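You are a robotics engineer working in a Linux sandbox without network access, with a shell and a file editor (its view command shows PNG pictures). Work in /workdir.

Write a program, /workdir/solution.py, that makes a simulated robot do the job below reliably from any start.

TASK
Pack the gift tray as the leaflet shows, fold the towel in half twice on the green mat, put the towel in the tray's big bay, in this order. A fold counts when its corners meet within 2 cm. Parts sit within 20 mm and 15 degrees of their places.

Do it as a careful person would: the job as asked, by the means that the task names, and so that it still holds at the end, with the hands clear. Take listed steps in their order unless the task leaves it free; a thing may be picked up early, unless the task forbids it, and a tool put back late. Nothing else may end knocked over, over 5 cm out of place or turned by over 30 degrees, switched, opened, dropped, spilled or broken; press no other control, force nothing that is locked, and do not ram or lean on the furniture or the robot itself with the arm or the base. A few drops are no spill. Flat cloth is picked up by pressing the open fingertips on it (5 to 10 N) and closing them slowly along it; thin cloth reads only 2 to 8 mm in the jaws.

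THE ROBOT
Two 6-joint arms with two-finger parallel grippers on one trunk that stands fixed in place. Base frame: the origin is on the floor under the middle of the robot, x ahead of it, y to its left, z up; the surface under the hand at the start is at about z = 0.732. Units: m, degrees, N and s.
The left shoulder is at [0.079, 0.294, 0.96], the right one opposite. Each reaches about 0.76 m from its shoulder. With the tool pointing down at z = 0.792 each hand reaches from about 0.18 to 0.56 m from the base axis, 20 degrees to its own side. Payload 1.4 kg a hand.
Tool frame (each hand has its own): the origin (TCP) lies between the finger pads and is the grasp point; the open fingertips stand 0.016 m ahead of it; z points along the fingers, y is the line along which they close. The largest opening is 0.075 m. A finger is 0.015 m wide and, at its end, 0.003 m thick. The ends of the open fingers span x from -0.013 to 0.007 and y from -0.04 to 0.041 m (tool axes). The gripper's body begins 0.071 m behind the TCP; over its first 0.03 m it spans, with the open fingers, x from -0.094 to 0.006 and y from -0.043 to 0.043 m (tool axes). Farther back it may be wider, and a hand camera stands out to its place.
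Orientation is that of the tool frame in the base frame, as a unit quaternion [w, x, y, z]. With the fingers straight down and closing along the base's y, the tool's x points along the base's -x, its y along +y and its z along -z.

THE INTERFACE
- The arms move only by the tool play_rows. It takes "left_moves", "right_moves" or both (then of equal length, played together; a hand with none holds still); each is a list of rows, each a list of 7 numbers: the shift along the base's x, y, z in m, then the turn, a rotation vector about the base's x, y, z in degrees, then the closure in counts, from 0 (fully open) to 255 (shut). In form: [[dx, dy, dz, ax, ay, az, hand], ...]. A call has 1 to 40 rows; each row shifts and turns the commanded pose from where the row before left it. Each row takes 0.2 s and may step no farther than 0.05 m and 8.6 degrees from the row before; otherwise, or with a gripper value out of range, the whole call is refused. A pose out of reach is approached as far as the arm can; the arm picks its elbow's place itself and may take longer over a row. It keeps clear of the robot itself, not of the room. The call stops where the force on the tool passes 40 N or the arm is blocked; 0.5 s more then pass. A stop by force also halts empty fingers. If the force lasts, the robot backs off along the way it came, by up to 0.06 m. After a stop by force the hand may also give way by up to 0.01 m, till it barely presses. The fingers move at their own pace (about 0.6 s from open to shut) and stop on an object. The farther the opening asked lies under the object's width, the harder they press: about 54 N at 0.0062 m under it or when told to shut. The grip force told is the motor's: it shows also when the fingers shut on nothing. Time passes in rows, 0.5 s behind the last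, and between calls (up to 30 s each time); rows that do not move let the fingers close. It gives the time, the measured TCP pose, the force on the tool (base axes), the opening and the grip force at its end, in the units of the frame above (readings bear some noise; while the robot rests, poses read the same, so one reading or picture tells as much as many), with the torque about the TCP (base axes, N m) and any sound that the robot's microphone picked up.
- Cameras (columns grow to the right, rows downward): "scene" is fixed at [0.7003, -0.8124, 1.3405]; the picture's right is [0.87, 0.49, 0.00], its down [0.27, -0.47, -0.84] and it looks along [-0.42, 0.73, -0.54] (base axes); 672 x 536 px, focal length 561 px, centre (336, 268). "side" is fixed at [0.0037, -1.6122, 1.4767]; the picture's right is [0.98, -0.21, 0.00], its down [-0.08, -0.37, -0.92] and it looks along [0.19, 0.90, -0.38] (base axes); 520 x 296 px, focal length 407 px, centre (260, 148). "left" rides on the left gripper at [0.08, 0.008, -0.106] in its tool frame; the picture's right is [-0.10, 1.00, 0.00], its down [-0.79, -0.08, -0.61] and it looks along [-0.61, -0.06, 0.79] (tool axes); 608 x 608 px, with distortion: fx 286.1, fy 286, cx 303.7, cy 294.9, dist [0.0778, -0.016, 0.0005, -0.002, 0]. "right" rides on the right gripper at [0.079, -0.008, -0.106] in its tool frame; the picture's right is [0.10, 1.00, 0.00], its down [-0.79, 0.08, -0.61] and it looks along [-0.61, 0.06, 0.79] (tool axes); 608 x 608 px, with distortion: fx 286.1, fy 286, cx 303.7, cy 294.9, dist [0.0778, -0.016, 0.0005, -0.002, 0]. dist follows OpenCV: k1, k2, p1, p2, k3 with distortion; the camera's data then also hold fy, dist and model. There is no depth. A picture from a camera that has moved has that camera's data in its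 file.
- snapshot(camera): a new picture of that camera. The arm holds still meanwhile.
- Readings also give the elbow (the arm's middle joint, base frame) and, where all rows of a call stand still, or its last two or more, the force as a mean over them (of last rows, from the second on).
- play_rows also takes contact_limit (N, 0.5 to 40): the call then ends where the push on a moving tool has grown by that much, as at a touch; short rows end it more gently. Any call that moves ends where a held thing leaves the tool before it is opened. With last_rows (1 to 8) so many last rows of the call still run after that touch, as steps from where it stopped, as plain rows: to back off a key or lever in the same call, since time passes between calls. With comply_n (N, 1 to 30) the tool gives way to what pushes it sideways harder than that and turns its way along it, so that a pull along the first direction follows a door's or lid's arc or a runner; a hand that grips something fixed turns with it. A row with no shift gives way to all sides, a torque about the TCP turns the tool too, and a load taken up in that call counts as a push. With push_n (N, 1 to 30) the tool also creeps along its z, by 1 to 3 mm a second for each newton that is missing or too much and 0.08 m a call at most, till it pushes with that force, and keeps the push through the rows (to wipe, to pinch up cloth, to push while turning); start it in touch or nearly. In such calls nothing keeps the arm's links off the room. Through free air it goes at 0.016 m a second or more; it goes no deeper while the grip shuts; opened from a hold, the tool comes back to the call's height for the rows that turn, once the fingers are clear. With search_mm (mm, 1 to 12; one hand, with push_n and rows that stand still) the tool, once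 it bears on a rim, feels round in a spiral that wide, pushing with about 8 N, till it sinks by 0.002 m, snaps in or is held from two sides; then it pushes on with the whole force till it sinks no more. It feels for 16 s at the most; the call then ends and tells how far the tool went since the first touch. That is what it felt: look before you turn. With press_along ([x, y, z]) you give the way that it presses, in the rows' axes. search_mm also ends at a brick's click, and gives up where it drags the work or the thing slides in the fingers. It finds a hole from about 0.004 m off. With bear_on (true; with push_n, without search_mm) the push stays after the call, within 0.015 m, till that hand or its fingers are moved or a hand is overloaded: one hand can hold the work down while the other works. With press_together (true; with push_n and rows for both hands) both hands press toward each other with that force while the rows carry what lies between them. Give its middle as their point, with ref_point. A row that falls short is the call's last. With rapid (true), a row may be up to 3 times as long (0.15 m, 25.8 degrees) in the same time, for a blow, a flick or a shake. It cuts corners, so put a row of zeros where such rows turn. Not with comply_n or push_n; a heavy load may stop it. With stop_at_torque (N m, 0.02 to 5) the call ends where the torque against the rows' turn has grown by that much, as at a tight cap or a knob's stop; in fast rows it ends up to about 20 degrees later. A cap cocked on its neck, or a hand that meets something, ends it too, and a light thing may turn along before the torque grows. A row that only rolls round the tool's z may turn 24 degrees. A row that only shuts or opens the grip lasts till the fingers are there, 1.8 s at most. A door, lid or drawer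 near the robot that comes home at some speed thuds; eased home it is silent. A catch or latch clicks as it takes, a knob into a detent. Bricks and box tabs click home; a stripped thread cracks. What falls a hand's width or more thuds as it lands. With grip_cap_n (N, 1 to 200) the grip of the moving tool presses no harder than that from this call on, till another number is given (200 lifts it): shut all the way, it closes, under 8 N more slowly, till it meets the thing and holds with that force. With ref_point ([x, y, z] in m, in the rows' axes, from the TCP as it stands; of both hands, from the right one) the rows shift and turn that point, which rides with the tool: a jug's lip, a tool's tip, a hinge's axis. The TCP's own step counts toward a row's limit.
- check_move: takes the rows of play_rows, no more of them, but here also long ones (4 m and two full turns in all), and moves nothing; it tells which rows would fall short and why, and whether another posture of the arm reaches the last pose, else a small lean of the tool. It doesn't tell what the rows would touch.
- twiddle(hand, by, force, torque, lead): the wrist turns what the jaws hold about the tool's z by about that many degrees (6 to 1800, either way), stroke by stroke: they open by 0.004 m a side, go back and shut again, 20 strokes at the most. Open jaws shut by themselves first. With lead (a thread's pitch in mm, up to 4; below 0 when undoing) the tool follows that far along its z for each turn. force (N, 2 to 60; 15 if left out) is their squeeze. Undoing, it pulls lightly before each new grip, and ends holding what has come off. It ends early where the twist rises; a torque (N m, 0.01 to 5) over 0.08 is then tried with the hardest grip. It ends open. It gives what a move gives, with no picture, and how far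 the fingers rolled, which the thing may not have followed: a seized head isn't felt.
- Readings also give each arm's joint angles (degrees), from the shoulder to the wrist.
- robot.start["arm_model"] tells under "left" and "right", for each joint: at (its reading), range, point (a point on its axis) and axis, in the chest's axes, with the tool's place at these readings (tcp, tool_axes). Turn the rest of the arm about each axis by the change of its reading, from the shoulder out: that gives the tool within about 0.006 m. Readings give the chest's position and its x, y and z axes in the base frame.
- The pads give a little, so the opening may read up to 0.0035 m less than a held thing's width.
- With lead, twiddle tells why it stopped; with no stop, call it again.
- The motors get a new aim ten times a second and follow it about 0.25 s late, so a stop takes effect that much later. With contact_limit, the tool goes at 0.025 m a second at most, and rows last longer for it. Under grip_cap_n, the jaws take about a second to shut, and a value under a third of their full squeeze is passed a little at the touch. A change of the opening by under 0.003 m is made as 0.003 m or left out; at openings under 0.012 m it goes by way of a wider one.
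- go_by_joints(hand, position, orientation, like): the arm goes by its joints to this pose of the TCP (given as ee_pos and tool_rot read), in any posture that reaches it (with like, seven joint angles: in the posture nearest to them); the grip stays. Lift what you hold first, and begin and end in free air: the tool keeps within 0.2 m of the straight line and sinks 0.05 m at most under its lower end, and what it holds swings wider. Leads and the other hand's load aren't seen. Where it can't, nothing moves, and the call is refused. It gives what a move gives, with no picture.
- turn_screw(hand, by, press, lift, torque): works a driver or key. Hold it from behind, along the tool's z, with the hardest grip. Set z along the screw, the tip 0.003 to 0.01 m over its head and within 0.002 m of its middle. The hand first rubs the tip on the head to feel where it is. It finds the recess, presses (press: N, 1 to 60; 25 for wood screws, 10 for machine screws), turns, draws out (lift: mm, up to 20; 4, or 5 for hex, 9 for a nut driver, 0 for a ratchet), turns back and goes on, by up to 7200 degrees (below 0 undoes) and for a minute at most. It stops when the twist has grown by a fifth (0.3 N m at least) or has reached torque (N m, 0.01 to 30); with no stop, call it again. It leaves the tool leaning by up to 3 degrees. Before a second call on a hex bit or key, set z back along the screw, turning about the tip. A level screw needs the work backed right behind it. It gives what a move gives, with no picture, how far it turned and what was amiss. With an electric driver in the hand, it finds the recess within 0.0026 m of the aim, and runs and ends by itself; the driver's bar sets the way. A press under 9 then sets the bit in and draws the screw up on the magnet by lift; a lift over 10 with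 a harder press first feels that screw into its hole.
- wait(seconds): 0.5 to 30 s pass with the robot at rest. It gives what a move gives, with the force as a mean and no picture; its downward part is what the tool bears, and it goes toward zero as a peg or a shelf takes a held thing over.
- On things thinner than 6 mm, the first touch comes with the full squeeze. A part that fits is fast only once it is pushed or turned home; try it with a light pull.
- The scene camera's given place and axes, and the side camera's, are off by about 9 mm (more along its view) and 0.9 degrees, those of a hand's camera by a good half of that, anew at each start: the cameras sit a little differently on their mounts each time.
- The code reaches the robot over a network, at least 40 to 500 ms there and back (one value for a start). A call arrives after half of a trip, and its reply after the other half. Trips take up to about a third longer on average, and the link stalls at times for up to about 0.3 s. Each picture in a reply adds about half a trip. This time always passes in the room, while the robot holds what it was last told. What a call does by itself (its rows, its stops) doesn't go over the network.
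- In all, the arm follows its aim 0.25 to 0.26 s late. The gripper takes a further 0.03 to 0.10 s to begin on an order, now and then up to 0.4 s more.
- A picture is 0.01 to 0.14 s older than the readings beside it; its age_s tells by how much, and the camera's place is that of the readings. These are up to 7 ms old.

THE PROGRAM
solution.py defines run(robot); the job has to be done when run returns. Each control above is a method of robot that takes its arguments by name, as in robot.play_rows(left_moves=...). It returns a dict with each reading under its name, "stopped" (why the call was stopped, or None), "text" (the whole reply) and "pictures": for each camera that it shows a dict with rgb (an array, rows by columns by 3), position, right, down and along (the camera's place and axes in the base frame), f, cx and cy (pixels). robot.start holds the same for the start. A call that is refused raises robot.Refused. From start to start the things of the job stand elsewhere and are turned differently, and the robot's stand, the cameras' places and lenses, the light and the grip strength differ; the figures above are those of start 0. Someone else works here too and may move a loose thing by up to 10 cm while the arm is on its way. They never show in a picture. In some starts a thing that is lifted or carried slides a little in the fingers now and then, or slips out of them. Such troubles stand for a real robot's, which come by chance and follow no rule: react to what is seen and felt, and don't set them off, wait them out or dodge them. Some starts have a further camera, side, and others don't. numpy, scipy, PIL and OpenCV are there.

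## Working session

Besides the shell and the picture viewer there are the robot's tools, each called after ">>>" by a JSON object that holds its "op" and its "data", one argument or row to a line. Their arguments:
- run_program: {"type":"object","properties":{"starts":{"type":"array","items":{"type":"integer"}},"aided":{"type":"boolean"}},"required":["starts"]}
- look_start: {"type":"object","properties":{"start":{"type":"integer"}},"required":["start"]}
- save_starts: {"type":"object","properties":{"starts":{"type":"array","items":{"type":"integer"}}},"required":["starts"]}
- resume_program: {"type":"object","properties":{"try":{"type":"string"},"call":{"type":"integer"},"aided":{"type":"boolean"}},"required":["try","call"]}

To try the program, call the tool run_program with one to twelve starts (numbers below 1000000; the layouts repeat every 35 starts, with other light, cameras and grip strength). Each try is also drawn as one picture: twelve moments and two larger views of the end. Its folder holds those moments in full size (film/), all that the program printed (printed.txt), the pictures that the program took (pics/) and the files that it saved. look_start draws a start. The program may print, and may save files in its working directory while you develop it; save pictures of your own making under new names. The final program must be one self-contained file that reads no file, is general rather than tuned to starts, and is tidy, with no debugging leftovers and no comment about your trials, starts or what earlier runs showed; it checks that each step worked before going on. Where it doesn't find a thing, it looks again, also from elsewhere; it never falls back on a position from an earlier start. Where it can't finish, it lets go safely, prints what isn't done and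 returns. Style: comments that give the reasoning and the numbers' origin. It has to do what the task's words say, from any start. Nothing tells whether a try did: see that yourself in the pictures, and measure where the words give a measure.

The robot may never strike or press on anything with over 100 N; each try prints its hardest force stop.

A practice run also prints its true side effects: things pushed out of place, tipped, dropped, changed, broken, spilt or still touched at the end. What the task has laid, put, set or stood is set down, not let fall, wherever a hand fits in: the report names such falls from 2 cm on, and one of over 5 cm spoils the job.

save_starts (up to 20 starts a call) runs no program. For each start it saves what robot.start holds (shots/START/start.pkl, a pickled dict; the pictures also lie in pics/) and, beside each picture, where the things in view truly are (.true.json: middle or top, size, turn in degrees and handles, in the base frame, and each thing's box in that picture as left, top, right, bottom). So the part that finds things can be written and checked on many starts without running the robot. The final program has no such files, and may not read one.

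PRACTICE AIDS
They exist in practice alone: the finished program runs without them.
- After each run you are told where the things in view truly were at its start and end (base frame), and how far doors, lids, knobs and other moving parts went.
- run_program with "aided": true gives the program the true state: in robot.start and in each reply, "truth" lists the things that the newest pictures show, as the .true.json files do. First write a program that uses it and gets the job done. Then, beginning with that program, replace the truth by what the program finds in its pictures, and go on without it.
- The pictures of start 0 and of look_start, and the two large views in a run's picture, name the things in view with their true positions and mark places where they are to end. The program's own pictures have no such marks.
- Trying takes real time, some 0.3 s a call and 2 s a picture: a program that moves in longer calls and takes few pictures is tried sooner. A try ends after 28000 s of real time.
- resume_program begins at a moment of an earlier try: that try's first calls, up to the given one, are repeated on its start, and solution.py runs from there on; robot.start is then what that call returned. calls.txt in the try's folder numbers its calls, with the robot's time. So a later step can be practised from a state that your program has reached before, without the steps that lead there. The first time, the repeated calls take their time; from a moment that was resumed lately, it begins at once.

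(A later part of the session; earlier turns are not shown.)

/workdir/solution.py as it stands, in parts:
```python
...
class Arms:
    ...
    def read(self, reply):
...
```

```bash
cd /workdir && cat src/h_scene.py src/i_plan.py
```

```text
# ---------------------------------------------------------------------------------------------
# Keeping track of the parts
# ---------------------------------------------------------------------------------------------

Match = collections.namedtuple("Match", "score pose quality seen")
# How far (m, degrees) a part may plausibly be from where it is expected, along and about x, y, z.
STANDING = (0.02, 0.02, 0, 0, 0, 20)
LEANING = (0.02, 0.02, 0.01, 15, 15, 20)
IN_JAWS = (0.008, 0.001, 0.008, 1.5, 8, 1.5)      # in tool axes: it slides and turns between the pads
GOOD_MATCH = 0.2         # mean evidence under a silhouette: about 0.3 to 1 on the part, under 0 beside it
SAFE_Z = 0.835           # with the TCP this high, the fingertips clear the tallest part
SIGHT_LINE = rot_y(-15)[:, 2]       # in tool axes: from the camera, well clear of the fingertips


class Scene:
    """Where things are, and how to look at them."""

    def __init__(self, arms):
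        self.arms = arms
        self.parts = make_parts()
        self.surroundings, self.stripes = [], []

    def fixtures(self):
        calibration = self.arms.calibration
        solids = [carry(calibration.tray, corners) for corners in TRAY_SOLIDS]
        solids.append(carry(calibration.mat, box_corners((*-MAT_HALF, -0.002), (*MAT_HALF, 0))))
        solids.append(carry(calibration.mat, box_corners((*-TOWEL_HALF, 0), (*TOWEL_HALF, TOWEL_Z - MAT_Z))))
        return solids

    def others(self, part):
        return [other for other in self.parts if other is not part and other.pose is not None]

    def space(self, without=None):
        parts = [corners for part in self.others(without) for corners in part.solids()]
        return Space(self.fixtures() + parts + self.surroundings + ROBOT_SOLIDS)

    def backdrop(self, without=None):
        """What the cameras see around a part, from back to front."""
        calibration = self.arms.calibration
        solids = [Solid(carry(calibration.mat, TABLE_CLOUD), "table")]
        solids += [Solid(carry(calibration.mat, MAT_CLOUD), "mat", "cloth")]
        solids += [Solid(points, "mat", "cloth", "stripe") for points in self.stripes]
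        solids += [Solid(carry(calibration.tray, cloud), "wood") for cloud in TRAY_CLOUDS]
        solids += [Solid(corners) for corners in self.surroundings[:1]]      # the leaflet shows the parts too
        for part in self.others(without):
            solids += [Solid(corners, colour) for corners, (colour, _) in zip(part.solids(), part.pieces)]
        return solids

    def in_tray(self, frame):
        return (np.abs(carry(inverse(self.arms.calibration.tray), frame[:3, 3])[:2]) < TRAY_HALF).all()

    def is_packed(self, part):
        """Within 13 mm and 10 degrees of its place: the task's 20 and 15, less the eyes' error."""
        place = self.arms.calibration.tray @ flat_pose(*part.place, 0, part.turns[0])
        return (part.pose is not None and part.is_near(place, 0.013, 10)
                and abs(part.pose[2, 3] - TRAY_FLOOR_Z) < 0.006)

    def rested(self, part, frame):
        """This pose, lowered or raised till the part stands on what is under its middle."""
        on_mat = np.abs(carry(inverse(self.arms.calibration.mat) @ frame, part.middle)[:2])
        ground = (TRAY_FLOOR_Z if self.in_tray(frame) else TOWEL_Z if (on_mat < TOWEL_HALF).all()
                  else MAT_Z if (on_mat < MAT_HALF).all() else TABLE_Z)
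        return shifted(frame, (ground - carry(frame, part.corners)[:, 2].min()) * UP)

    # ---- Taking pictures

    def go(self, hand, joints, opening=OPEN):
        """Take one hand to these joint angles, the other having got out of its way."""
        space = self.space()
        for other in HANDS:
            if other != hand:
                self.arms.travel(other, PARKED[other], space)
        self.arms.travel(hand, joints, space, opening)

    def look(self, hand):
        """A picture. It refines the calibration and shows whether the tray has been pushed."""
        calibration = self.arms.calibration
        view, before = self.arms.picture(hand), calibration.tray
        packed = [part for part in self.others(None) if self.in_tray(part.pose)]
        for shift, turn, tolerances in ((1, 0.2, (3, 2, 1, 1)), (30, 5, COARSE_TO_FINE)):
            calibration.loosen_tray(shift, turn)
            misses = calibration.refine([view], tolerances)[1]
            if len(misses) < 100 or np.median(misses) < 2.5:
                break
        for part in packed:
            part.pose = calibration.tray @ inverse(before) @ part.pose
        return view

    def look_at(self, target, distance=0.24, unlike=None):
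        """A picture of a point from well above it; if possible from another side than a given view."""
        arms, space, options = self.arms, self.space(), []
        for hand, heading, tilt in itertools.product(HANDS, range(0, 360, 20), (-15, 0, 15, 30)):
            axes = tool_axes(heading, tilt)
            ray = axes @ SIGHT_LINE
            tool = pose(target - distance * ray - axes @ nominal_mount(hand)[:3, 3], axes)
            joints = arms.calibration.rough_joints(hand, tool)
            if joint_room(joints) > 4 and tool[2, 3] > SAFE_Z:
                cost = 20 / joint_room(joints) + (joints[5] / 70) ** 2 + ((tilt - 5) / 25) ** 2
                cost += np.abs(joints - arms.joints[hand]).max() / 100
                if unlike is not None:
                    cost -= 8 * min(np.linalg.norm(ray - unit(target - unlike.camera[:3, 3])), 0.8)
                options.append((cost, hand, joints, target - np.linspace(0.1, distance)[:, None] * ray))
        for _, hand, joints, sight in sorted(options, key=lambda option: option[0]):
            if (space.headroom(sight, 0.0) > 0 and arms.headroom(hand, joints, space, 0.015, OPEN) > 0.015
                    and arms.route(hand, joints, space, OPEN) is not None):
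                self.go(hand, joints)
                return self.look(hand)
        return None

    # ---- Finding parts in them

    def match(self, part, frame, views, solids, spreads=STANDING, axes=np.eye(3)):
        """The pose near this one that fits the views best, and how well it does."""
        for _ in range(3):
            screens = [facing_screen(view, part, frame, solids) for view in views]
            before, (frame, score) = frame, polish(part, frame, screens, axes, spreads)
            if gap(before, frame)[0] < 0.008:
                break
        areas = np.array([screen.areas(part, frame) for screen in screens]) + 1e-9
        return Match(score, frame, score / areas[:, 0].sum(), (areas[:, 0] / areas[:, 1]).max())

    def in_jaws(self, part, held, squeeze, view):
        """Match a held part, expected at `held` in the tool frame and squeezed to this share."""
        squeezed = view.tool @ np.diag([1, squeeze, 1, 1]) @ held
        match = self.match(part, squeezed, [view], self.backdrop(part), IN_JAWS, view.tool[:3, :3])
        return match._replace(pose=inverse(view.tool) @ match.pose @ np.linalg.inv(squeezed) @ view.tool @ held)

    def match_anyhow(self, part, views, spot, solids, attitudes):
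        """The best match near a spot, with the part turned in any way about the vertical."""
        matches = []
        for attitude, first in itertools.product(attitudes, (0, 180)):      # heel and toe look much alike
            turns = [rot_z(first + yaw) @ attitude for yaw in range(0, 180, 10)]
            frames = [self.rested(part, pose(spot - turn @ part.middle, turn)) for turn in turns]
            best = sweep(part, views, frames, solids)
            matches.append(self.match(part, self.rested(part, best), views, solids))
        # Fallen over is the less likely, so it has to fit better by a twentieth.
        return max(matches, key=lambda match: match.score * (1.05 if match.pose[2, 2] > 0.9 else 1))

    def find(self, part, views, around, reach, attitudes=(np.eye(3),)):
        """The best match within reach of a point; None if there is no good one."""
        solids, matches = self.backdrop(part), []
        middle = np.r_[around[:2], TABLE_Z + part.middle[2]]
        for spot in likely_spots(part, views, middle, reach, solids)[:3]:
            near = [view for view in sorted(views, key=lambda view: -view.shows(spot))[:4] if view.shows(spot)]
            if near:
                matches.append(self.match_anyhow(part, near, spot, solids, attitudes))
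        matches = [match for match in matches if match.quality > GOOD_MATCH and match.seen > 0.4]
        return max(matches, key=lambda match: match.quality, default=None)

    def examine(self, part, spot):
        """Look at a spot from two sides; tells whether the part is there, however it lies."""
        first = self.look_at(spot)
        views = [view for view in (first, first and self.look_at(spot, unlike=first)) if view]
        flat = views and self.find(part, views, spot, 0.04, [np.eye(3)] + part.topples)
        if not flat:
            return False
        leaning = self.match(part, flat.pose, views, self.backdrop(part), LEANING)
        raised = carry(leaning.pose, part.middle)[2] - carry(flat.pose, part.middle)[2]
        leans = raised > 0.004 and leaning.score > 1.03 * flat.score
        part.pose = leaning.pose if leans else flat.pose
        return True

    def search(self, part):
        """Look for a part in more and more places, beginning where it was last."""
        calibration = self.arms.calibration
        for hand in HANDS:      # nothing low may move while it is not known where the part is
            if self.arms.tool(hand)[2, 3] < SAFE_Z - 0.01:
                self.arms.rise(hand, SAFE_Z - self.arms.tool(hand)[2, 3])
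        spots = [carry(calibration.mat, (x, y, 0.015))
                 for y in (0.41, 0.27, 0.08, -0.12, -0.33, -0.52) for x in (-0.08, 0.08, 0.24 if y > 0.2 else 0)]
        if part.hint is not None:
            spots.sort(key=lambda spot: np.linalg.norm(spot - part.hint))
            spots.insert(0, np.r_[part.hint[:2], spots[0][2]])
        for spot in spots:
            view = self.look_at(spot, 0.28)
            match = view and self.find(part, [view], spot, 0.16, [np.eye(3)] + part.topples)
            if match and self.examine(part, carry(match.pose, part.middle)):
                if part.hint is not None and np.linalg.norm(carry(part.pose, part.middle) - part.hint) < 0.01:
                    part.false_alarms += 1
                return
        raise Trouble(f"the {part.name} was not found")

    def recheck(self, part, view):
        """Update a part from a close view. Tells whether it and its neighbours are still there."""
        match = self.match(part, part.pose, [view], self.backdrop(part))
        if match.quality < GOOD_MATCH or gap(part.pose, match.pose)[0] > 0.015:
            part.lose()
            return False
        part.pose = match.pose
        for other in self.others(part):
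            middle = carry(other.pose, other.middle)
            if other.false_alarms < 2 and view.shows(middle) > 3 and gap(other.pose, part.pose)[0] < 0.2:
                match = self.match(other, other.pose, [view], self.backdrop(other))
                if match.seen > 0.6 and (match.quality < GOOD_MATCH or gap(other.pose, match.pose)[0] > 0.015):
                    other.lose()
                    return False
        return True

    def tell_slides_apart(self, views):
        """Read LEFT and RIGHT on the heels, from nearer if need be, and name the slides by that."""
        slides, lead = self.parts[:2], 0.0
        for attempt in range(3):
            for slide, sign in zip(slides, (1, -1)):
                heel = carry(slide.pose, WORD_MIDDLE)
                if attempt:
                    views = [self.look_at(heel, 0.2, views[-1] if attempt > 1 else None) or views[-1]]
                # A word that is there correlates by 0.45 to 0.9, anything else by 0.33 at most.
                scores = [read_heel(view, slide.pose) for view in views if view.shows(heel)]
                lead += sum(sign * (left - right) for left, right in scores if max(left, right) > 0.45)
            if abs(lead) > 0.4:
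                break
        if abs(lead) < 0.2:
            raise Trouble("the left slide cannot be told from the right one")
        if lead < 0:
            slides[0].pose, slides[1].pose = slides[1].pose, slides[0].pose

    def explore(self):
        """Calibrate, and find everything. The parts are expected to the left of the mat."""
        views = survey(self.arms)
        calibration = self.arms.calibration
        self.surroundings = find_surroundings(views, calibration)
        self.stripes = find_stripes(views, calibration)
        for part in sorted(self.parts, key=lambda part: -part.radius):      # large ones hide small ones
            match = self.find(part, views, carry(calibration.mat, (0.08, 0.28, 0)), 0.28)
            if match and match.quality > 0.55:
                part.pose = match.pose
            else:
                part.hint = match and carry(match.pose, part.middle)
                self.search(part)
        self.tell_slides_apart(views)


# ---------------------------------------------------------------------------------------------
# Planning how a part is moved
# ---------------------------------------------------------------------------------------------

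HOVER = 0.060            # above the grip: the fingers are clear and the camera has the part in view
RELEASE_SPARE = 0.004    # the jaws open this much wider than the part to let it go
# How much wider than the part the jaws open to take it, the margin kept to its neighbours, and
# what settling for less costs.
APPROACHES = ((0.020, 0.006, 0.0), (0.014, 0.003, 1.5), (0.009, 0.002, 4.0), (0.006, 0.0, 7.0))
CARRY_LIFTS = (0.025, 0.045, 0.075, 0.095, 0.12)     # lowest first: what slips should not fall far
RELAY_COST = 3.0
TUG = 0.045              # how far a part is drawn along where no grip is in reach

Plan = collections.namedtuple("Plan", "cost hand grip opening goal")


class Planner:
    """The ways in which the arms can move one part, with everything else as it lies now."""

    def __init__(self, scene, part):
        self.scene, self.arms, self.part = scene, scene.arms, part
        self.space = scene.space(without=part)

    def places(self):
        """The poses in the tray that look as the leaflet shows the part, with their costs.

        Where the hand does not fit in, a small part may be let go of askew or a few mm up.
        """
        part, leeway = self.part, [(0, 0, 0, 0)]
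        if len(part.turns) == 2:
            leeway += [(x, z, yaw, 3 + 0.5 * (z + abs(yaw)) - 0.2 * x)
                       for x, z, yaw in itertools.product((0, -3), (0, 3, 7), (0, -5, 5))]
        frames = [self.arms.calibration.tray @ flat_pose(*part.aim + (x * 1e-3, 0), z * 1e-3, turn + yaw)
                  for x, z, yaw, _ in leeway for turn in part.turns]
        return np.array(frames), np.repeat([cost for *_, cost in leeway], len(part.turns)).astype(float)

    def relays(self, attitudes=(np.eye(3),)):
        """Free poses on the towel where one hand can leave the part for the other, with their costs."""
        part, mat = self.part, self.arms.calibration.mat
        frames, costs = [], []
        for attitude, x, y, yaw in itertools.product(attitudes, np.arange(-0.09, 0.1, 0.03),
                                                     np.arange(-0.15, 0.16, 0.05), range(0, 360, 20)):
            frame = pose((x, y, 0), rot_z(yaw) @ attitude)
            if (np.abs(carry(frame, part.surface)[:, :2]) < TOWEL_HALF - 0.012).all():
                frame = self.scene.rested(part, mat @ frame)
                if self.space.headroom(carry(frame, part.surface), 0.015) > -0.001:
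                    frames.append(frame)
                    costs.append(5 * math.hypot(x, y))
        return np.reshape(frames, (-1, 4, 4)), np.array(costs)

    def strain(self, hand, frames, grips, room=2.0):
        """For each frame and grip, how awkward the arm's posture is; infinite if out of reach."""
        tools = frames[:, None] @ grips
        joints = self.arms.calibration.rough_joints(hand, tools)
        rooms = joint_room(joints)
        tilt = np.degrees(np.arcsin(np.clip(-tools[..., 2, 0], -1, 1)))
        cost = (((tilt - 18) / 20) ** 2 + (joints[..., 5] / 70) ** 2 + (tools[..., 2, 1] / 0.15) ** 2
                + 20 / np.maximum(rooms, 1))
        return np.where((rooms > room) & (tools[..., 2, 2] < -0.4), cost, np.inf)

    def fits(self, hand, tool, opening, margin=0.0):
        """Whether the arm can come down to this pose, the jaws this far open."""
        joints = self.arms.calibration.joints_for(hand, tool)
        return (opening <= OPEN and joint_room(joints) > 1
                and self.arms.headroom(hand, joints, self.space, margin, opening) > 0.001
                and self.arms.above(hand, tool, HOVER) is not None)

    def approach(self, hand, grip):
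        """The opening with which this grip can be taken, and its cost; None if it cannot."""
        width = self.part.width(grip)
        for spare, margin, cost in APPROACHES if width < OPEN else ():
            opening = min(width + spare, OPEN)
            if self.fits(hand, self.part.pose @ self.part.grips[grip], opening, margin):
                return opening, cost + max(0.0, width - 0.061) * 500
        return None

    def carry_path(self, hand, start, goal, load, width):
        """The lowest free way from above one tool pose to above another, as joint angles."""
        base = ARM_BASE[hand] * (1, 1, 0)
        bearings = [math.degrees(math.atan2(tool[1, 3] - base[1], tool[0, 3] - base[0]))
                    for tool in (start, goal)]
        # The arm swings, and seen from it the tool goes in a line, bowed in or out if need be.
        # Swinging first takes the hand away from the wall; swinging last, from the leaflet.
        orders = (((0, 1), (0, 1)), ((0, 0.7), (0.35, 1)), ((0.35, 1), (0, 0.7)))
        for lift in CARRY_LIFTS:
            ends = [self.arms.above(hand, tool, lift) for tool in (start, goal)]
            if ends[0] is None or ends[1] is None:
                break
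            ends = [inverse(pose(base, rot_z(bearing))) @ tool for bearing, tool in zip(bearings, ends)]
            count = 6 + int(abs(bearings[1] - bearings[0]) / 2 + len(pose_line(*ends)) / 2)
            for bow, (swing, line) in itertools.product((0.0, -0.06, 0.06), orders):
                tools = [pose(base, rot_z(np.interp(share, swing, bearings)))
                         @ shifted(blend(*ends, np.interp(share, line, (0, 1))),
                                   (bow * math.sin(math.pi * share), 0, 0))
                         for share in np.linspace(0, 1, count)]
                if (joint_room(self.arms.calibration.rough_joints(hand, np.array(tools))) > 0).all():
                    path = self.arms.reach(hand, tools, room=-1.0)
                    if path is not None and self.arms.is_free(hand, path, self.space, width, load):
                        return path
        return None

    def way(self, hand, start, hold, width, goals, costs):
        """With the part in this hold, the cheapest goal that works out: its index and the path."""
        load = carry(inverse(hold), self.part.surface)
        rows = (row for row in np.argsort(costs)[:20]
                if costs[row] < np.inf and self.fits(hand, goals[row] @ hold, width + RELEASE_SPARE))
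        for row in itertools.islice(rows, 2):
            path = self.carry_path(hand, start, goals[row] @ hold, load, width)
            if path is not None:
                return row, path
        return None

    def plan(self, hand, goals, goal_costs):
        """The cheapest way for one hand to move the part to one of the goals; None if none."""
        part = self.part
        picks = self.strain(hand, part.pose[None], part.grips)[0] + part.grip_costs
        grips = np.flatnonzero(picks < picks.min() + 25)
        if not len(grips) or not len(goals):
            return None
        costs = picks[grips] + self.strain(hand, goals, part.grips[part.holds[grips]]) + goal_costs[:, None]
        best, tries = Plan(np.inf, hand, None, None, None), 0
        for column in np.argsort(costs.min(0)):
            grip, hold = grips[column], part.holds[grips[column]]
            if costs[:, column].min() >= best.cost or tries > 40:
                break
            approach = self.approach(hand, grip)
            if approach:
                totals = costs[:, column] + approach[1]
                tries += totals.min() < best.cost
                way = self.way(hand, part.pose @ part.grips[grip], part.grips[hold], part.width(hold),
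                               goals, np.where(totals < best.cost, totals, np.inf))
                if way:
                    best = Plan(totals[way[0]], hand, grip, approach[0], goals[way[0]])
        return best if best.cost < np.inf else None

    def plan_either(self, goals, costs):
        return min(filter(None, (self.plan(hand, goals, costs) for hand in HANDS)), default=None)

    def good_relays(self):
        """The relays, each with what it would cost the right hand to go on from there into the tray."""
        part, (places, place_costs) = self.part, self.places()
        square = np.flatnonzero(part.grip_costs < 4)
        endings = self.strain("right", places, part.grips[square]) + part.grip_costs[square] + place_costs[:, None]
        grips = {}
        for row, column in zip(*np.unravel_index(np.argsort(endings, axis=None), endings.shape)):
            if len(grips) == 24 or endings[row, column] > min(grips.values(), default=50) + 3:
                break
            grip = square[column]
            if self.fits("right", places[row] @ part.grips[grip], part.width(grip) + RELEASE_SPARE):
                grips.setdefault(grip, endings[row, column])
        relays, costs = self.relays()
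        onward = self.strain("right", relays, part.grips[list(grips)]) + list(grips.values())
        return relays, costs + RELAY_COST + onward.min(1, initial=60)

    def next_move(self):
        """Straight into the tray if the right hand can do that well, else by way of the towel."""
        direct = self.plan("right", *self.places())
        relays, costs = self.good_relays()
        useful = costs < min(direct.cost if direct else np.inf, costs.min(initial=60) + 6)
        plan = min(filter(None, (direct, self.plan_either(relays[useful], costs[useful]))), default=None)
        return plan or self.plan_either(relays, costs)

    def tugs(self):
        """The shifts along the table after which the part could be taken, best first."""
        part, here, plans = self.part, self.part.pose, []
        front = min(carry(inverse(self.arms.calibration.mat) @ here, part.surface)[:, 0].min(), -MAT_HALF[0])
        for shift in (TUG * rot_z(angle)[:, 0] for angle in range(0, 360, 30)):
            swept = carry(here, part.surface) + np.array([shift / 2, shift])[:, None]
            if (self.space.headroom(swept, 0.002) > -0.003
                    and carry(inverse(self.arms.calibration.mat), swept)[..., 0].min() >= front):
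                part.pose = shifted(here, shift)
                plan = self.plan_either(*self.relays([here[:3, :3]]))
                plans += [(plan.cost, plan.hand, shift)] if plan else []
        part.pose = here
        return [plan[1:] for plan in sorted(plans, key=lambda plan: plan[0])]

    def tug(self):
        """A hand, its pose with the shut fingertips on the part's top, and a shift; None if none."""
        part, space = self.part, self.scene.space()
        middle = carry(part.pose, part.middle)
        spots = middle + np.c_[np.mgrid[-4:5, -4:5].reshape(2, -1).T * part.radius / 6, np.zeros(81)]
        around = space.heights[FINE_GRID.index(spots[:, None] + LINK_BALL / 7)]      # 6 mm all round
        spots[:, 2] = around.max(1)
        heights = spots[:, 2] - self.space.heights[FINE_GRID.index(spots)]
        spots = spots[(np.ptp(around, axis=1) < 0.004) & (heights > 0.015) & (heights < 0.036)]     # flat and low
        grips = np.array([tip_pose(np.zeros(3), *angles) for angles in itertools.product(
            range(0, 360, 15), range(-10, 51, 10), range(-40, 41, 10))])
        for hand, shift in self.tugs() if len(spots) else ():
            # Drawn from beside or behind its middle, the part would turn.
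            ahead, aside = (spots - middle) @ unit(shift), (spots - middle) @ np.cross(UP, unit(shift))
            costs = self.strain(hand, np.array([pose(spot) for spot in spots]), grips) / 10
            costs += (np.abs(aside) + np.abs(ahead - part.radius / 4))[:, None] / part.radius * 10
            for row, column in zip(*np.unravel_index(np.argsort(costs, axis=None)[:1500], costs.shape)):
                tool = shifted(grips[column], spots[row])
                if costs[row, column] < np.inf and all(self.fits(hand, end, 0.0, 0.003) for end in (tool, shifted(tool, shift))):
                    if space.headroom(carry(tool, hand_points(0.0)), 0.0) > -0.005:
                        return hand, tool, shift
        return None
```

```bash
cd /workdir && cat src/j_pack.py dev/aid.py dev/spy.py dev/e10.py dev/ev.py dev/lg.py dev/ld.py dev/build.py
```

```text
# ---------------------------------------------------------------------------------------------
# Packing the parts
# ---------------------------------------------------------------------------------------------

FOAM_SQUEEZED = 0.54      # the full grip squeezes a foam slide to this share of its width


class Slip(Exception):
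    """The part has left the jaws."""


class Move:
    """One part taken up and set down by one hand, with a look before every step."""

    def __init__(self, scene, part, plan):
        self.scene, self.arms, self.part, self.plan, self.hand = scene, scene.arms, part, plan, plan.hand
        self.hold, self.width = part.grips[part.holds[plan.grip]], part.width(part.holds[plan.grip])
        self.squeezed = self.width * (FOAM_SQUEEZED if part.soft else 1.0)
        self.held = inverse(self.hold)          # the part's pose in the tool frame
        self.goal = inverse(self.arms.calibration.tray) @ plan.goal      # it moves with the tray

    def approach(self):
        """Bring the open jaws around the part, if it still lies as planned; tells whether they are."""
        arms, scene, hand, part = self.arms, self.scene, self.hand, self.part
        planned, grip = part.pose, part.grips[self.plan.grip]
        heights = (max(HOVER, SAFE_Z - (planned @ grip)[2, 3]), HOVER)
        tool = next(tool for tool in (arms.above(hand, planned @ grip, h) for h in heights) if tool is not None)
        scene.go(hand, arms.reach(hand, [tool])[0], self.plan.opening)
        for height in (HOVER / 2, 0.0):
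            if not scene.recheck(part, scene.look(hand)) or not part.is_near(planned, 0.008, 6):
                return False
            tool = arms.above(hand, part.pose @ grip, height)
            if tool is None:
                return False
            if not arms.arrive(hand, tool):      # the fingers have landed on something
                self.give_up_grip()
                return False
        return True

    def close(self):
        """Shut the jaws; tells whether they hold the part."""
        arms, hand, part = self.arms, self.hand, self.part
        # The jaws centre the part and turn it square; the rest of the hand's miss stays.
        miss = inverse(arms.tool(hand)) @ part.pose @ part.grips[self.plan.grip]
        self.held = pose(miss[:3, 3] * (1, 0, 1), rot_y(rotation_vector(miss[:3, :3])[1])) @ self.held
        if not part.soft:
            arms.grip([hand], self.width - 0.002, rows=3)      # slowly, so as not to knock it
        for _ in range(3):
            if not arms.grip([hand], 0.0, rows=2):
                break
        if -0.008 < arms.opening[hand] - self.squeezed < 0.015:
            return True
        arms.grip([hand], self.plan.opening, rows=3)
        self.give_up_grip()
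        return False

    def give_up_grip(self):
        """Have the part looked at afresh, and prefer other pinches from now on."""
        self.part.lose()
        self.part.grip_costs.reshape(-1, TILTS)[self.plan.grip // TILTS] += 3

    def check(self, result=None):
        """Pass on the result of a move, unless the jaws have shut on nothing."""
        if self.arms.opening[self.hand] < self.squeezed / 2:
            raise Slip()
        return result

    def has_slid(self):
        """See how the part sits in the jaws. Under 5 mm and 7 degrees, the eyes are as likely to err."""
        squeeze = self.arms.opening[self.hand] / self.width if self.part.soft else 1.0
        match = self.scene.in_jaws(self.part, self.held, squeeze, self.scene.look(self.hand))
        if match.quality < 0.45:
            return False
        distance, angle = gap(inverse(self.held), inverse(match.pose))
        if distance < 0.005 and angle < 7:
            self.held = blend(self.held, match.pose, 0.3)
            return False
        self.held, self.hold = match.pose, inverse(match.pose)
        return True

    def carry(self):
        """Take the lifted part to above its goal, or the next best one; tells whether it got there."""
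        arms, hand, tray = self.arms, self.hand, self.arms.calibration.tray
        planner = Planner(self.scene, self.part)
        start = shifted(arms.tool(hand), -CARRY_LIFTS[0] * UP)
        choices = [((tray @ self.goal)[None], 0.0), planner.relays([self.goal[:3, :3]])]
        if self.scene.in_tray(tray @ self.goal):
            choices.insert(1, planner.places())
        for goals, costs in choices:
            costs = costs + planner.strain(hand, goals, self.hold[None], room=0.5)[:, 0]
            way = planner.way(hand, start, self.hold, self.width, goals, costs)
            if way:
                row, path = way
                self.goal = inverse(tray) @ goals[row]
                return not (self.check(arms.move({hand: [arms.calibration.true_tool(hand, path[0])]}, pace=0.3))
                            or self.check(arms.follow({hand: path}, pace=0.5)))
        return False

    def lower(self):
        """Set the part down on its goal; tells whether it got all the way down."""
        arms, hand, tray = self.arms, self.hand, self.arms.calibration.tray
        goal = tray @ self.goal @ inverse(self.held)
        for height, strokes in ((arms.tool(hand)[2, 3] - goal[2, 3], 2), (0.008, 2), (0.0, 2)):
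            tool = arms.above(hand, goal, height)
            if tool is None or not self.check(arms.arrive(hand, tool, strokes)):
                return False
        if self.scene.in_tray(tray @ self.goal) and self.part.nudge:
            self.check(arms.arrive(hand, shifted(goal, self.part.nudge * tray[:3, 1]), strokes=2))
        return True

    def deliver(self):
        """Carry the part and set it down, making new plans as it slides or meets something."""
        self.check(self.arms.rise(self.hand, CARRY_LIFTS[0], pace=0.25))
        self.has_slid()
        for _ in range(4):
            if self.carry():
                if self.has_slid():
                    continue
                if self.lower():
                    return True
            self.check(self.arms.rise(self.hand, CARRY_LIFTS[0], pace=0.25))
            self.has_slid()
        return False

    def put_down(self):
        """With no way to go, lower the part onto whatever is under it."""
        tool = self.arms.tool(self.hand)
        load = np.vstack([carry(self.held, self.part.surface), hand_points(OPEN)])
        self.arms.rise(self.hand, -self.scene.space(without=self.part).headroom(carry(tool, load), 0.0), pace=0.2)

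    def release(self, delivered):
        """Let go, and see whether the part stays as it was set down."""
        arms, scene, hand, part = self.arms, self.scene, self.hand, self.part
        if not delivered:
            self.put_down()
        position, axes = (arms.tool(hand) @ self.held)[:3, 3], (arms.calibration.tray @ self.goal)[:3, :3]
        expected = part.pose = scene.rested(part, pose(position, axes))
        arms.grip([hand], min(self.width + RELEASE_SPARE + 0.002, OPEN), rows=2)
        arms.rise(hand, HOVER)
        if delivered:
            scene.recheck(part, scene.look(hand))
        if part.pose is not None and not (delivered and part.is_near(expected, 0.009, 8)):
            part.lose()

    def run(self):
        if self.approach() and self.close():
            try:
                self.release(self.deliver())
            except Slip:
                self.part.pose = self.arms.tool(self.hand) @ self.held
                self.part.lose()


def tug(scene, part, hand, tool, shift):
    """Draw a part along the table with the shut fingertips pressed on its top."""
    arms, planned = scene.arms, part.pose
    scene.go(hand, arms.reach(hand, [arms.above(hand, tool, HOVER)])[0], 0.0)
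    if scene.recheck(part, scene.look(hand)) and part.is_near(planned, 0.008, 6):
        tool = arms.above(hand, shifted(tool, (part.pose - planned)[:3, 3]), 0.003)
        if tool is not None and arms.arrive(hand, tool):
            press = dict(push_n=4, press_along=[0, 0, -1])
            arms.grip([hand], 0.0, rows=5, **press)
            arms.move({hand: [shifted(arms.tool(hand), shift)]}, pace=0.12, **press)
            part.pose = shifted(part.pose, shift)
            part.lose()
            arms.rise(hand, HOVER)


def pack(scene, part):
    """Bring one part to its place, in as many moves as that takes."""
    for _ in range(10):
        for lost in scene.parts:
            if lost.pose is None:
                scene.search(lost)
        if scene.is_packed(part):
            return
        planner = Planner(scene, part)
        plan = planner.next_move()
        if plan:
            Move(scene, part, plan).run()
        else:
            way = planner.tug()
            if way is None:
                raise Trouble(f"no hand can take the {part.name}")
            tug(scene, part, *way)
    raise Trouble(f"the {part.name} did not get to its place")
# ---- development harness (never part of the final program)
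import pickle, time, traceback
np.set_printoptions(linewidth=220,suppress=True,precision=4)
def out(*a):
    with open('out.txt','a') as f: print(*a,file=f)
class Tap:
    """logs calls and keeps pictures"""
    def __init__(s,robot):
        s.robot=robot; s.start=robot.start; s.Refused=robot.Refused; s.log=[]; s.last=robot.start; s.T={}; s.n=0; s.t0=time.time(); s.note(robot.start)
    def note(s,r):
        T=r.get('truth') or []; T=T['things'] if isinstance(T,dict) else T
        for t in T: s.T[t['name']]=t
        return T
    def play_rows(s,**k):
        t=time.time(); r=s.robot.play_rows(**k); s.last=r; s.n+=1
        hs=[h for h in HANDS if h+'_moves' in k]
        out('#%d t%.1f (%.0f+%.1f)'%(s.n,r['t'],t-s.t0,time.time()-t),len(k[hs[0]+'_moves']),{a:b for a,b in k.items() if 'moves' not in a} or '',*[x for h in hs for x in (h[0],r[h+'_ee_pos'],np.delete(r[h+'_joint angles'],2).round().astype(int),'F',r[h+'_contact_force'],'w',r[h+'_gripper_width'],r[h+'_grasp_force'])],r['stopped'] or '', [l for l in r['text'].split('\n') if 'sound' in l.lower() or 'heard' in l.lower()] or '')
        return r
    def snapshot(s,camera):
        t=time.time(); r=s.robot.snapshot(camera=camera); s.n+=1; T=s.note(r)
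        s.log.append(dict(n=s.n,cam=camera,pic=dict(r['pictures'][camera]),truth=T,read={k:v for k,v in s.last.items() if k not in('pictures','truth','text')}))
        out('#%d snap'%s.n,camera,'idx',len(s.log)-1,'(%.1f)'%(time.time()-t))
        return r
    def save(s,**extra):
        pickle.dump(dict(log=s.log,T=s.T,**extra),open('log.pkl','wb'))
_pic=Arms.picture
def _picture(self,hand):
    v=_pic(self,hand); self.robot.log[-1].update(joints=v.joints,slack=v.slack,opening=v.opening,view=None); return v
Arms.picture=_picture
def gauge(arms,T):
    m=T['green mat']; return arms.calibration.mat@inverse(flat_pose(*m['top'][:2],MAT_Z,wrap(m['yaw']+90,180)))
NAMES=['blue left-foot slide','blue right-foot slide','soap bar','nail brush','bubble bath']
def run(robot):
    tap=Tap(robot); arms=Arms(tap)
    try: arms=experiment(tap,arms) or arms
    except Exception: out(traceback.format_exc()); print(traceback.format_exc()[-1200:])
    tap.save(state=arms.calibration.state,cov=arms.calibration.covariance,gains=arms.gains)
def checkpoint(tap,obj):
    class P(pickle.Pickler):
        def persistent_id(s,o):
            if o is tap: return 'tap'
            if isinstance(o,type) and o.__name__ in globals() and globals()[o.__name__] is o: return 'cls:'+o.__name__
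    with open('ck_%d.pkl'%tap.n,'wb') as f: P(f).dump((obj,tap.T))
    out('CHECKPOINT',tap.n)
def restore(tap,run,n):
    class U(pickle.Unpickler):
        def persistent_load(s,p): return tap if p=='tap' else globals()[p[4:]]
    obj,T=U(open(f'/workdir/runs/{run}/ck_{n}.pkl','rb')).load(); tap.T={**T,**tap.T}; tap.n=n; return obj
# ---- logs what the program believes against the truth (if aided)
def part_truth(tap,arms,part,like=None):
    n=NAMES[['left slide','right slide','soap','brush','bottle'].index(part.name)]; t=tap.T.get(n)
    if t is None or 'green mat' not in tap.T: return None,{}
    F=gauge(arms,tap.T)@flat_pose(*t['centre'][:2],t['foot_top_z'][0],t['yaw']+(90 if 'slide' in n else 0))
    if like is not None:
        F=min((F@flat_pose(0,0,0,u-part.turns[0]) for u in (part.turns if len(part.turns)<4 else range(360))),key=lambda f:gap(f,like)[1])
    return F,t
def show(F): return 'None' if F is None else '(%.0f,%.0f,%.0f|%.0f t%.0f)'%(*F[:3,3]*1e3,yaw_of(F),np.degrees(np.arccos(np.clip(F[2,2],-1,1))))
def perr(sc,part,P):
    if P is None: return 'LOST'
    F,t=part_truth(sc.arms.robot,sc.arms,part,P)
    if F is None: return show(P)
    e=(carry(P,part.middle)-carry(gauge(sc.arms,sc.arms.robot.T),t['centre']))*1e3
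    return '%s err %s yaw %.0f truetilt %d'%(show(P),e.round().astype(int),yaw_of(inverse(F)@P),t['tilt'])
def spy(cls,name,after):
    f=getattr(cls,name)
    def g(self,*a,**k):
        t=time.process_time(); r=f(self,*a,**k); after(self,a,r,time.process_time()-t); return r
    setattr(cls,name,g)
def _mark(sc,part,kind,prior):
    sc.arms.robot.log[-1].update(part=part.name,kind=kind,prior=prior,state=sc.arms.calibration.state.copy())
_last={}
spy(Scene,'match',lambda s,a,r,t:_last.__setitem__(a[0].name,r))
spy(Scene,'look',lambda s,a,r,t:s.arms.robot.log[-1].update(camera=r.camera,tool=r.tool,state=s.arms.calibration.state.copy(),poses={p.name:p.pose for p in s.parts}))
spy(Scene,'recheck',lambda s,a,r,t:(_mark(s,a[0],'rest',a[0].pose),out('RECHECK',a[0].name,r,perr(s,a[0],a[0].pose),'q%.2f s%.2f'%_last[a[0].name][2:],[(p.name,'q%.2f s%.2f'%_last[p.name][2:]) for p in s.parts if p.pose is None] or '')))
spy(Scene,'search',lambda s,a,r,t:out('SEARCHED',a[0].name,perr(s,a[0],a[0].pose),'%.0fs'%t))
spy(Scene,'examine',lambda s,a,r,t:out('EXAMINED',a[0].name,r,a[1].round(3)))
spy(Scene,'explore',lambda s,a,r,t:[out('FOUND',p.name,perr(s,p,p.pose)) for p in s.parts]+[out('explore %.0fs'%t)])
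def _slid(m,a,r,t):
    P=m.arms.tool(m.hand)@m.held; _mark(m.scene,m.part,'held',P); q=_last[m.part.name]
    out('SLID' if r else 'INHAND',m.part.name,perr(m.scene,m.part,P),'q%.2f s%.2f'%q[2:],'w',m.arms.opening[m.hand])
spy(Move,'has_slid',_slid)
for _n in ('approach','close','carry','lower','deliver'): spy(Move,_n,lambda m,a,r,t,_n=_n:r or out('FAILED',_n,m.part.name))
spy(Part,'lose',lambda p,a,r,t:out('LOSE',p.name,p.hint.round(3)))
def _plan(P,a,pl,t):
    part=P.part
    if not pl: return out('PLAN NONE',part.name)
    g=part.grips[pl.grip]; T=part.pose@g
    out('PLAN',part.name,pl.hand,'c%.1f'%pl.cost,'tilt%d'%np.degrees(np.arcsin(-T[2,0])),'pin',((g[:3,3]+g[:3,:3]@PINCH)*1e3).round(),'hd%d'%np.degrees(np.arctan2(-g[0,1],g[1,1])),'w%d o%d'%(part.width(pl.grip)*1e3,pl.opening*1e3),'goal',show(pl.goal),'%.1fs'%t)
spy(Planner,'next_move',_plan)
def report(tap,sc):
    tap.snapshot('scene')
    for p in sc.parts:
        F,t=part_truth(tap,sc.arms,p)
        if F is not None: F=inverse(sc.arms.calibration.tray)@F; print(p.name,((F[:2,3]-p.place)*1e3).round(),round(yaw_of(F)),end='; ')
def experiment(tap,arms):
    sc=Scene(arms); sc.explore(); checkpoint(tap,sc)
    for p in sc.parts:
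        try: pack(sc,p)
        except Trouble as e: out('TROUBLE',e); print(e)
        except Exception: out(traceback.format_exc()); print(traceback.format_exc()[-500:]); break
        checkpoint(tap,sc)
    for h in HANDS: sc.go(h,PARKED[h])
    report(tap,sc)
import sys,re,glob
for f in sorted(glob.glob(f'/workdir/runs/{sys.argv[1]}_*/out.txt')):
    print(f.split('/')[-2]); n=''
    for l in open(f):
        if l[0]=='#': n=l.split()[0]
        m=re.search(r'err \[(.*?)\] yaw (\S+) truetilt (\d+)',l)
        bad=m and (max(abs(float(x)) for x in m[1].split())>5 or abs(float(m[2]))>5 or int(m[3])>5)
        if bad or 'stopped' in l or 'held thing' in l or l.startswith(('SEARCH','TROUBLE','Trace','SLID','FAILED','LOSE','PLAN NONE','EXAMINED','TUG','!')) or ' False ' in l: print('  ',n,l.strip()[:170] if l[0]!='#' else l.strip()[-110:])
    print('   last',n)
from ld import *
import io
def ckpt(run,n=None):
    import glob,sol
    fs=sorted(glob.glob(f'/workdir/runs/{run}/ck_*.pkl'),key=lambda f:int(f.split('_')[-1][:-4])); f=fs[0] if n is None else f'/workdir/runs/{run}/ck_{n}.pkl'
    class U(pickle.Unpickler):
        def persistent_load(s,p): return None if p=='tap' else getattr(sol,p[4:])
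    return U(open(f,'rb')).load()[0]
class Log:
    def __init__(s,run):
        s.d=pickle.load(open(f'/workdir/runs/{run}/log.pkl','rb')); s.L=s.d['log']; s.sc=ckpt(run); s.arms=s.sc.arms; s.parts={p.name:p for p in s.sc.parts}
        s.byn={e['n']:k for k,e in enumerate(s.L)}
    def view(s,n):
        e=s.e=s.L[s.byn[n]]
        if 'state' in e: s.arms.calibration.state=e['state'].copy()
        v=s.arms.prepare(View(e['pic'],e['cam'],e['joints'],e['slack'],e['opening']))
        if 'camera' in e:
            v.camera,v.tool=e['camera'],e['tool']
            for p in s.sc.parts: p.pose=e['poses'][p.name]
        m=s.d['T'].get('green mat'); s.G=s.arms.calibration.mat@inverse(flat_pose(*m['top'][:2],MAT_Z,wrap(m['yaw']+90,180))) if m else None
        return v
    def truth(s,name):
        n=NAMES[list(s.parts).index(name)]; t=next((t for t in s.e['truth'] if t['name']==n),None)
        return None if t is None else s.G@flat_pose(*t['centre'][:2],t['foot_top_z'][0],t['yaw']+(90 if 'slide' in n else 0))
import os; os.environ['OMP_NUM_THREADS']='1'
import build,pickle,time; build.load('y'); from sol import *
np.set_printoptions(linewidth=220,suppress=True,precision=4)
class FakeRobot:
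    def __init__(s,start): s.start=start
def load(run):
    d=pickle.load(open(f'/workdir/runs/{run}/log.pkl','rb')); arms=Arms(FakeRobot(d['log'][0]['read']))
    arms.calibration.state=d['state']; arms.calibration.covariance=d['cov']; arms.gains=d['gains']; V=[]
    for e in d['log']:
        if e['cam'] in HANDS: v=arms.prepare(View(e['pic'],e['cam'],e['joints'],e['slack'],e['opening']))
        else: v=View(e['pic']); v.classify(np.ones(3))
        v.e=e; V.append(v)
    m=d['T'].get('green mat'); G=arms.calibration.mat@inverse(flat_pose(*m['top'][:2],MAT_Z,wrap(m['yaw']+90,180))) if m else None
    return arms,V,d,G
NAMES=['blue left-foot slide','blue right-foot slide','soap bar','nail brush','bubble bath']
def crop(v,c,size,out=300,img=None):
    u=v.project(np.array([c]))[0]; z=((c-v.camera[:3,3])@v.camera[:3,2]); k=out/(size*286/z*(1+.5*np.sum(((u-v.centre)/286)**2)))
    M=np.array([[k,0,out/2-k*u[0]],[0,k,out/2-k*u[1]]]); return cv2.warpAffine(v.rgb if img is None else img,M,(out,out),flags=cv2.INTER_CUBIC),M
def sheet(ims,cols,name='m'):
    ims=list(ims); ims+=[np.zeros_like(ims[0])]*(-len(ims)%cols)
    cv2.imwrite(f'/workdir/pics/{name}.png',np.vstack([np.hstack(ims[i:i+cols]) for i in range(0,len(ims),cols)])[:,:,::-1])
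import glob,sys
def source(upto='z'):
    return ''.join(open(f).read() for f in sorted(glob.glob('/workdir/src/[a-z]_*.py')) if f.split('/')[-1][0]<=upto)
def load(upto='z'):
    import types; m=types.ModuleType('sol'); sys.modules['sol']=m; open('/workdir/dev/_sol.py','w').write(source(upto)); exec(compile(source(upto),'/workdir/dev/_sol.py','exec'),m.__dict__); return m
if __name__=='__main__':
    s=source()
    for f in sys.argv[1:]: s+='\n'+open('/workdir/dev/'+f).read()
    open('/workdir/solution.py','w').write(s)
```

```bash
cd /workdir && cat dev/tw.py dev/e6.py; python3 dev/build.py aid.py spy.py e10.py && python3 -c "import ast;ast.parse(open('solution.py').read())" && echo ok
```

```text
def corners(tap,arms,label='',cam='scene'):
    tap.snapshot(camera=cam); t=tap.T['towel']; G=gauge(arms,tap.T)
    m=np.array(tap.T['green mat']['top'])
    c=np.array(t.get('own_corners') or t['corners'])
    out('TOWEL',label,((c-m)*1e3).round().astype(int).tolist(),{k:v for k,v in t.items() if k not in('own_corners','name','box','boxes','kind')} if label=='0' else '')
    return carry(G,c)
def tip_pose(p,heading,tilt,bank=0):
    R=tool_axes(heading,tilt,bank); return pose(np.array(p)-R@[0.003 if tilt>3 else -.003 if tilt<-3 else 0,0,FINGERTIP_Z],R)
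def edge_tool(edge,outward,skew,tilt,opening,outside=.006,facing=1,bank=4):
    """outer fingertip `outside` beyond the edge point; closing line = outward turned by skew"""
    d=rot_z(skew)@outward; heading=math.degrees(math.atan2(d[1],d[0]))+90*facing
    p=np.array(edge)+d*(outside-opening/2); p[2]=MAT_Z+.001+opening/2*math.sin(math.radians(bank))
    return tip_pose(p,heading,tilt,bank*facing)
def pinch(arms,tools,opening,space,force=7,away=None):
    for h,t in tools.items(): arms.travel(h,arms.reach(h,[shifted(t,.04*UP)])[0],space,opening)
    for h in tools: arms.picture(h)
    arms.move({h:[shifted(t,.008*UP)] for h,t in tools.items()},pace=.3)
    arms.move({h:[t] for h,t in tools.items()},pace=.3)
    if 0: out('  miss',h,((arms.tool(h)-tools[h])[:3,3]*1e3).round(1))
    arms.grip(list(tools),opening,rows=5,push_n=force)
    for k in range(3):
        if not arms.grip(list(tools),0,rows=max(2,round(max(arms.opening[h] for h in tools)/.004)),**({'push_n':force} if k else {})): break
        for h in tools: arms.asked_opening[h]=arms.opening[h]
    arms.grip(list(tools),0,rows=2)
    arms.move({h:[shifted(arms.tool(h),.02*UP)] for h in tools},pace=.3)
    out('  widths',[arms.opening[h] for h in tools])
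def ok(arms,h,t,sp,op,room=4,up=.04):
    q=arms.reach(h,[t,shifted(t,up*UP)],room)
    return q is not None and arms.headroom(h,arms.reach(h,[shifted(t,.008*UP)],0)[0],sp,.004,op)>0
def hop(a,b,height,n=24,lo=0,hi=1):
    L=np.linalg.norm((b-a)[:2,3])
    return [shifted(blend(a,b,s),min(height,s*L*1.2,(1-s)*L*.9)*UP) for s in np.linspace(0,1,n+1)[1:] if lo<s<=hi+1e-9]
def fold1(tap,arms,sp,op=.026,inset=.03):
    c=corners(tap,arms,'flat'); # near-right, far-right, far-left, near-left
    ex=unit((c[1]-c[0])*(1,1,0)); ey=rot_z(90)@ex; T={}; S={}
    for h,far in (('right',c[1]),('left',c[2])):
        m=MIRROR[h]
        for cost,skew,tilt in sorted((s+t*1.2,s,t) for s in range(0,50,5) for t in range(8,37,4)):
            t=edge_tool(far+m*inset*ey,ex,-m*skew,tilt,op,outside=.007,facing=m,bank=7)
            if ok(arms,h,t,sp,op): break
        T[h]=t; S[h]=skew; out(h,'skew',skew,'tilt',tilt)
    pinch(arms,T,op,sp)
    c=corners(tap,arms,'pinched'); arms.picture('left'); arms.picture('right')
    A={h:arms.tool(h) for h in HANDS}; B={}; a=math.degrees(math.atan2(ex[1],ex[0]))
    for h,near in (('right',c[0]),('left',c[3])):
        m=MIRROR[h]
        for cost,turn,bank,tilt in sorted((abs(u-S[h])+abs(b-15)+abs(t-8),u,b,t) for u in range(-10,50,5) for b in range(-10,25,5) for t in (0,8,16,24)):
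            t=tip_pose(near+.008*ex+(m*inset-.005)*ey+.010*UP,a+m*(90+turn),tilt,-m*bank)
            if ok(arms,h,t,sp,.03): break
        B[h]=t; out(h,'turn',turn,'bank',bank,'tilt',tilt)
    for lo,hi in ((0,.5),(.5,.75),(.75,1)):
        arms.move({h:hop(A[h],B[h],.055,24,lo,hi) for h in HANDS},pace=.4); corners(tap,arms,str(hi))
        if hi>=.75: arms.picture('left'); arms.picture('right')
    arms.grip(HANDS,.045,rows=4)
    arms.move({h:[shifted(arms.tool(h),(0,0,.08))] for h in HANDS},pace=.4)
    arms.picture('left'); arms.picture('right')
    for h in HANDS: arms.travel(h,PARKED[h],sp)
    return corners(tap,arms,'fold1')
def fold2(tap,arms,sp,c,op=.046,inset=.04):
    ends={'right':(c[0]+c[1])/2,'left':(c[2]+c[3])/2}; best=None
    for h,o in (('left','right'),):
        outw=unit((ends[h]-ends[o])*(1,1,0)); m=MIRROR[h]; ex=rot_z(90*m)@outw; a=math.degrees(math.atan2(ex[1],ex[0]))
        for tilt in sorted(range(-24,45,4),key=lambda t:abs(t-7)):
            t=edge_tool(ends[h]+inset*ex,outw,0,tilt,op,outside=.008,facing=m,bank=8)
            if ok(arms,h,t,sp,op): break
        else: continue
        for cost,t2,bank,turn in sorted((abs(t2-tilt)+abs(b-15)+abs(u)*2,t2,b,u) for t2 in range(-24,45,4) for b in range(-40,25,5) for u in (0,10,20)):
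            e=tip_pose(ends[o]+inset*ex+(op-.016)*outw+.016*UP,a+m*turn,t2,-m*bank)
            if ok(arms,h,e,sp,.03,up=.06): break
        else: continue
        out('fold2 option',h,tilt,t2,bank,turn,cost)
        if best is None or cost+tilt<best[0]: best=(cost+tilt,h,t,e,outw)
    _,h,t,e,outw=best; k=(2,3) if h=='right' else (0,1)
    pinch(arms,{h:t},op,sp); c2=corners(tap,arms,'pinched2'); arms.picture(h); A=arms.tool(h); e=shifted(e,(c2-c)[list(k)].mean(0)*(1,1,0))
    for lo,hi in ((0,.5),(.5,.75),(.75,1)):
        arms.move({h:hop(A,e,.08,24,lo,hi)},pace=.4); corners(tap,arms,str(hi))
        if hi>=.75: arms.picture(h)
    arms.grip([h],.055,rows=4)
    arms.move({h:[shifted(arms.tool(h),(0,0,.06))]},pace=.4); arms.picture(h)
    arms.travel(h,PARKED[h],sp)
    return corners(tap,arms,'fold2'),outw


def stow(tap,arms,sp,c,outw,inset):
    h='right'; P0=c.mean(0); d=-outw; ex=rot_z(90)@d; P0=P0+d*((c-P0)@d).max(); op=.066; L=.195; edge=P0+inset*ex
    for tilt in sorted(range(-24,45,4),key=lambda t:abs(t-7)):
        t=edge_tool(edge,d,0,tilt,op,outside=.008,facing=1,bank=11)
        if ok(arms,h,t,sp,op): break
    out('stow inset',inset,'tilt',tilt)
    pinch(arms,{h:t},op,sp); corners(tap,arms,'pinched3'); arms.picture(h); A=arms.tool(h)
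    hd=math.degrees(math.atan2(d[1],d[0]))+90; tray=arms.calibration.tray; hd2=yaw_of(tray)+90
    def best(p,hd):
        for cost,ti,b in sorted((abs(t-5)+abs(b),t,b) for t in range(-20,50,5) for b in range(-45,46,5)):
            t=tip_pose(p,hd,ti,b)
            if arms.reach(h,[t],4) is not None: out('  pose',ti,b); return t
    free=.155; z=free+.05; y=.09-.067+inset
    U=best(np.r_[(edge-d*.13)[:2],MAT_Z+z],hd); W=best(carry(tray,(-.075,y,z)),hd2)
    D=best(carry(tray,(-.075,y,free)),hd2); E=best(carry(tray,(.06,y,.03)),hd2)
    arms.move({h:pose_line(A,U)[1:]},pace=.4); corners(tap,arms,'up'); arms.picture(h)
    arms.follow({h:joint_line(arms.joints[h],arms.reach(h,[W])[0])},pace=.4); corners(tap,arms,'over')
    arms.move({h:[D]},pace=.3); corners(tap,arms,'touch')
    arms.move({h:[E]},pace=.3); corners(tap,arms,'down'); arms.picture(h)
    arms.grip([h],.075,rows=4); arms.move({h:[shifted(arms.tool(h),(0,0,.08))]},pace=.4); arms.picture(h)
    arms.travel(h,arms.reach(h,[pose(carry(tray,(0,.09,.16)),tool_axes(0,15))])[0],sp); arms.picture(h)
    return corners(tap,arms,'stowed')
def experiment(tap,arms):
    views=survey(arms); sc=Scene(arms); ground=sc.ground=map_ground(views,arms.calibration,sc.solids()); sp=sc.space()
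    corners(tap,arms); checkpoint(tap,(arms,ground))
    c=fold1(tap,arms,sp); checkpoint(tap,(arms,ground))
    c,outw=fold2(tap,arms,sp,c); checkpoint(tap,(arms,ground))
    m=tap.T['green mat']['top']; V={(345,-65):0,(495,-15):0,(395,135):1,(445,-65):1,(345,135):0,(395,-15):1}[round(m[0]*1e3),round(m[1]*1e3)]
    stow(tap,arms,sp,c,outw,(.042,.058)[V])
    return arms
ok
```

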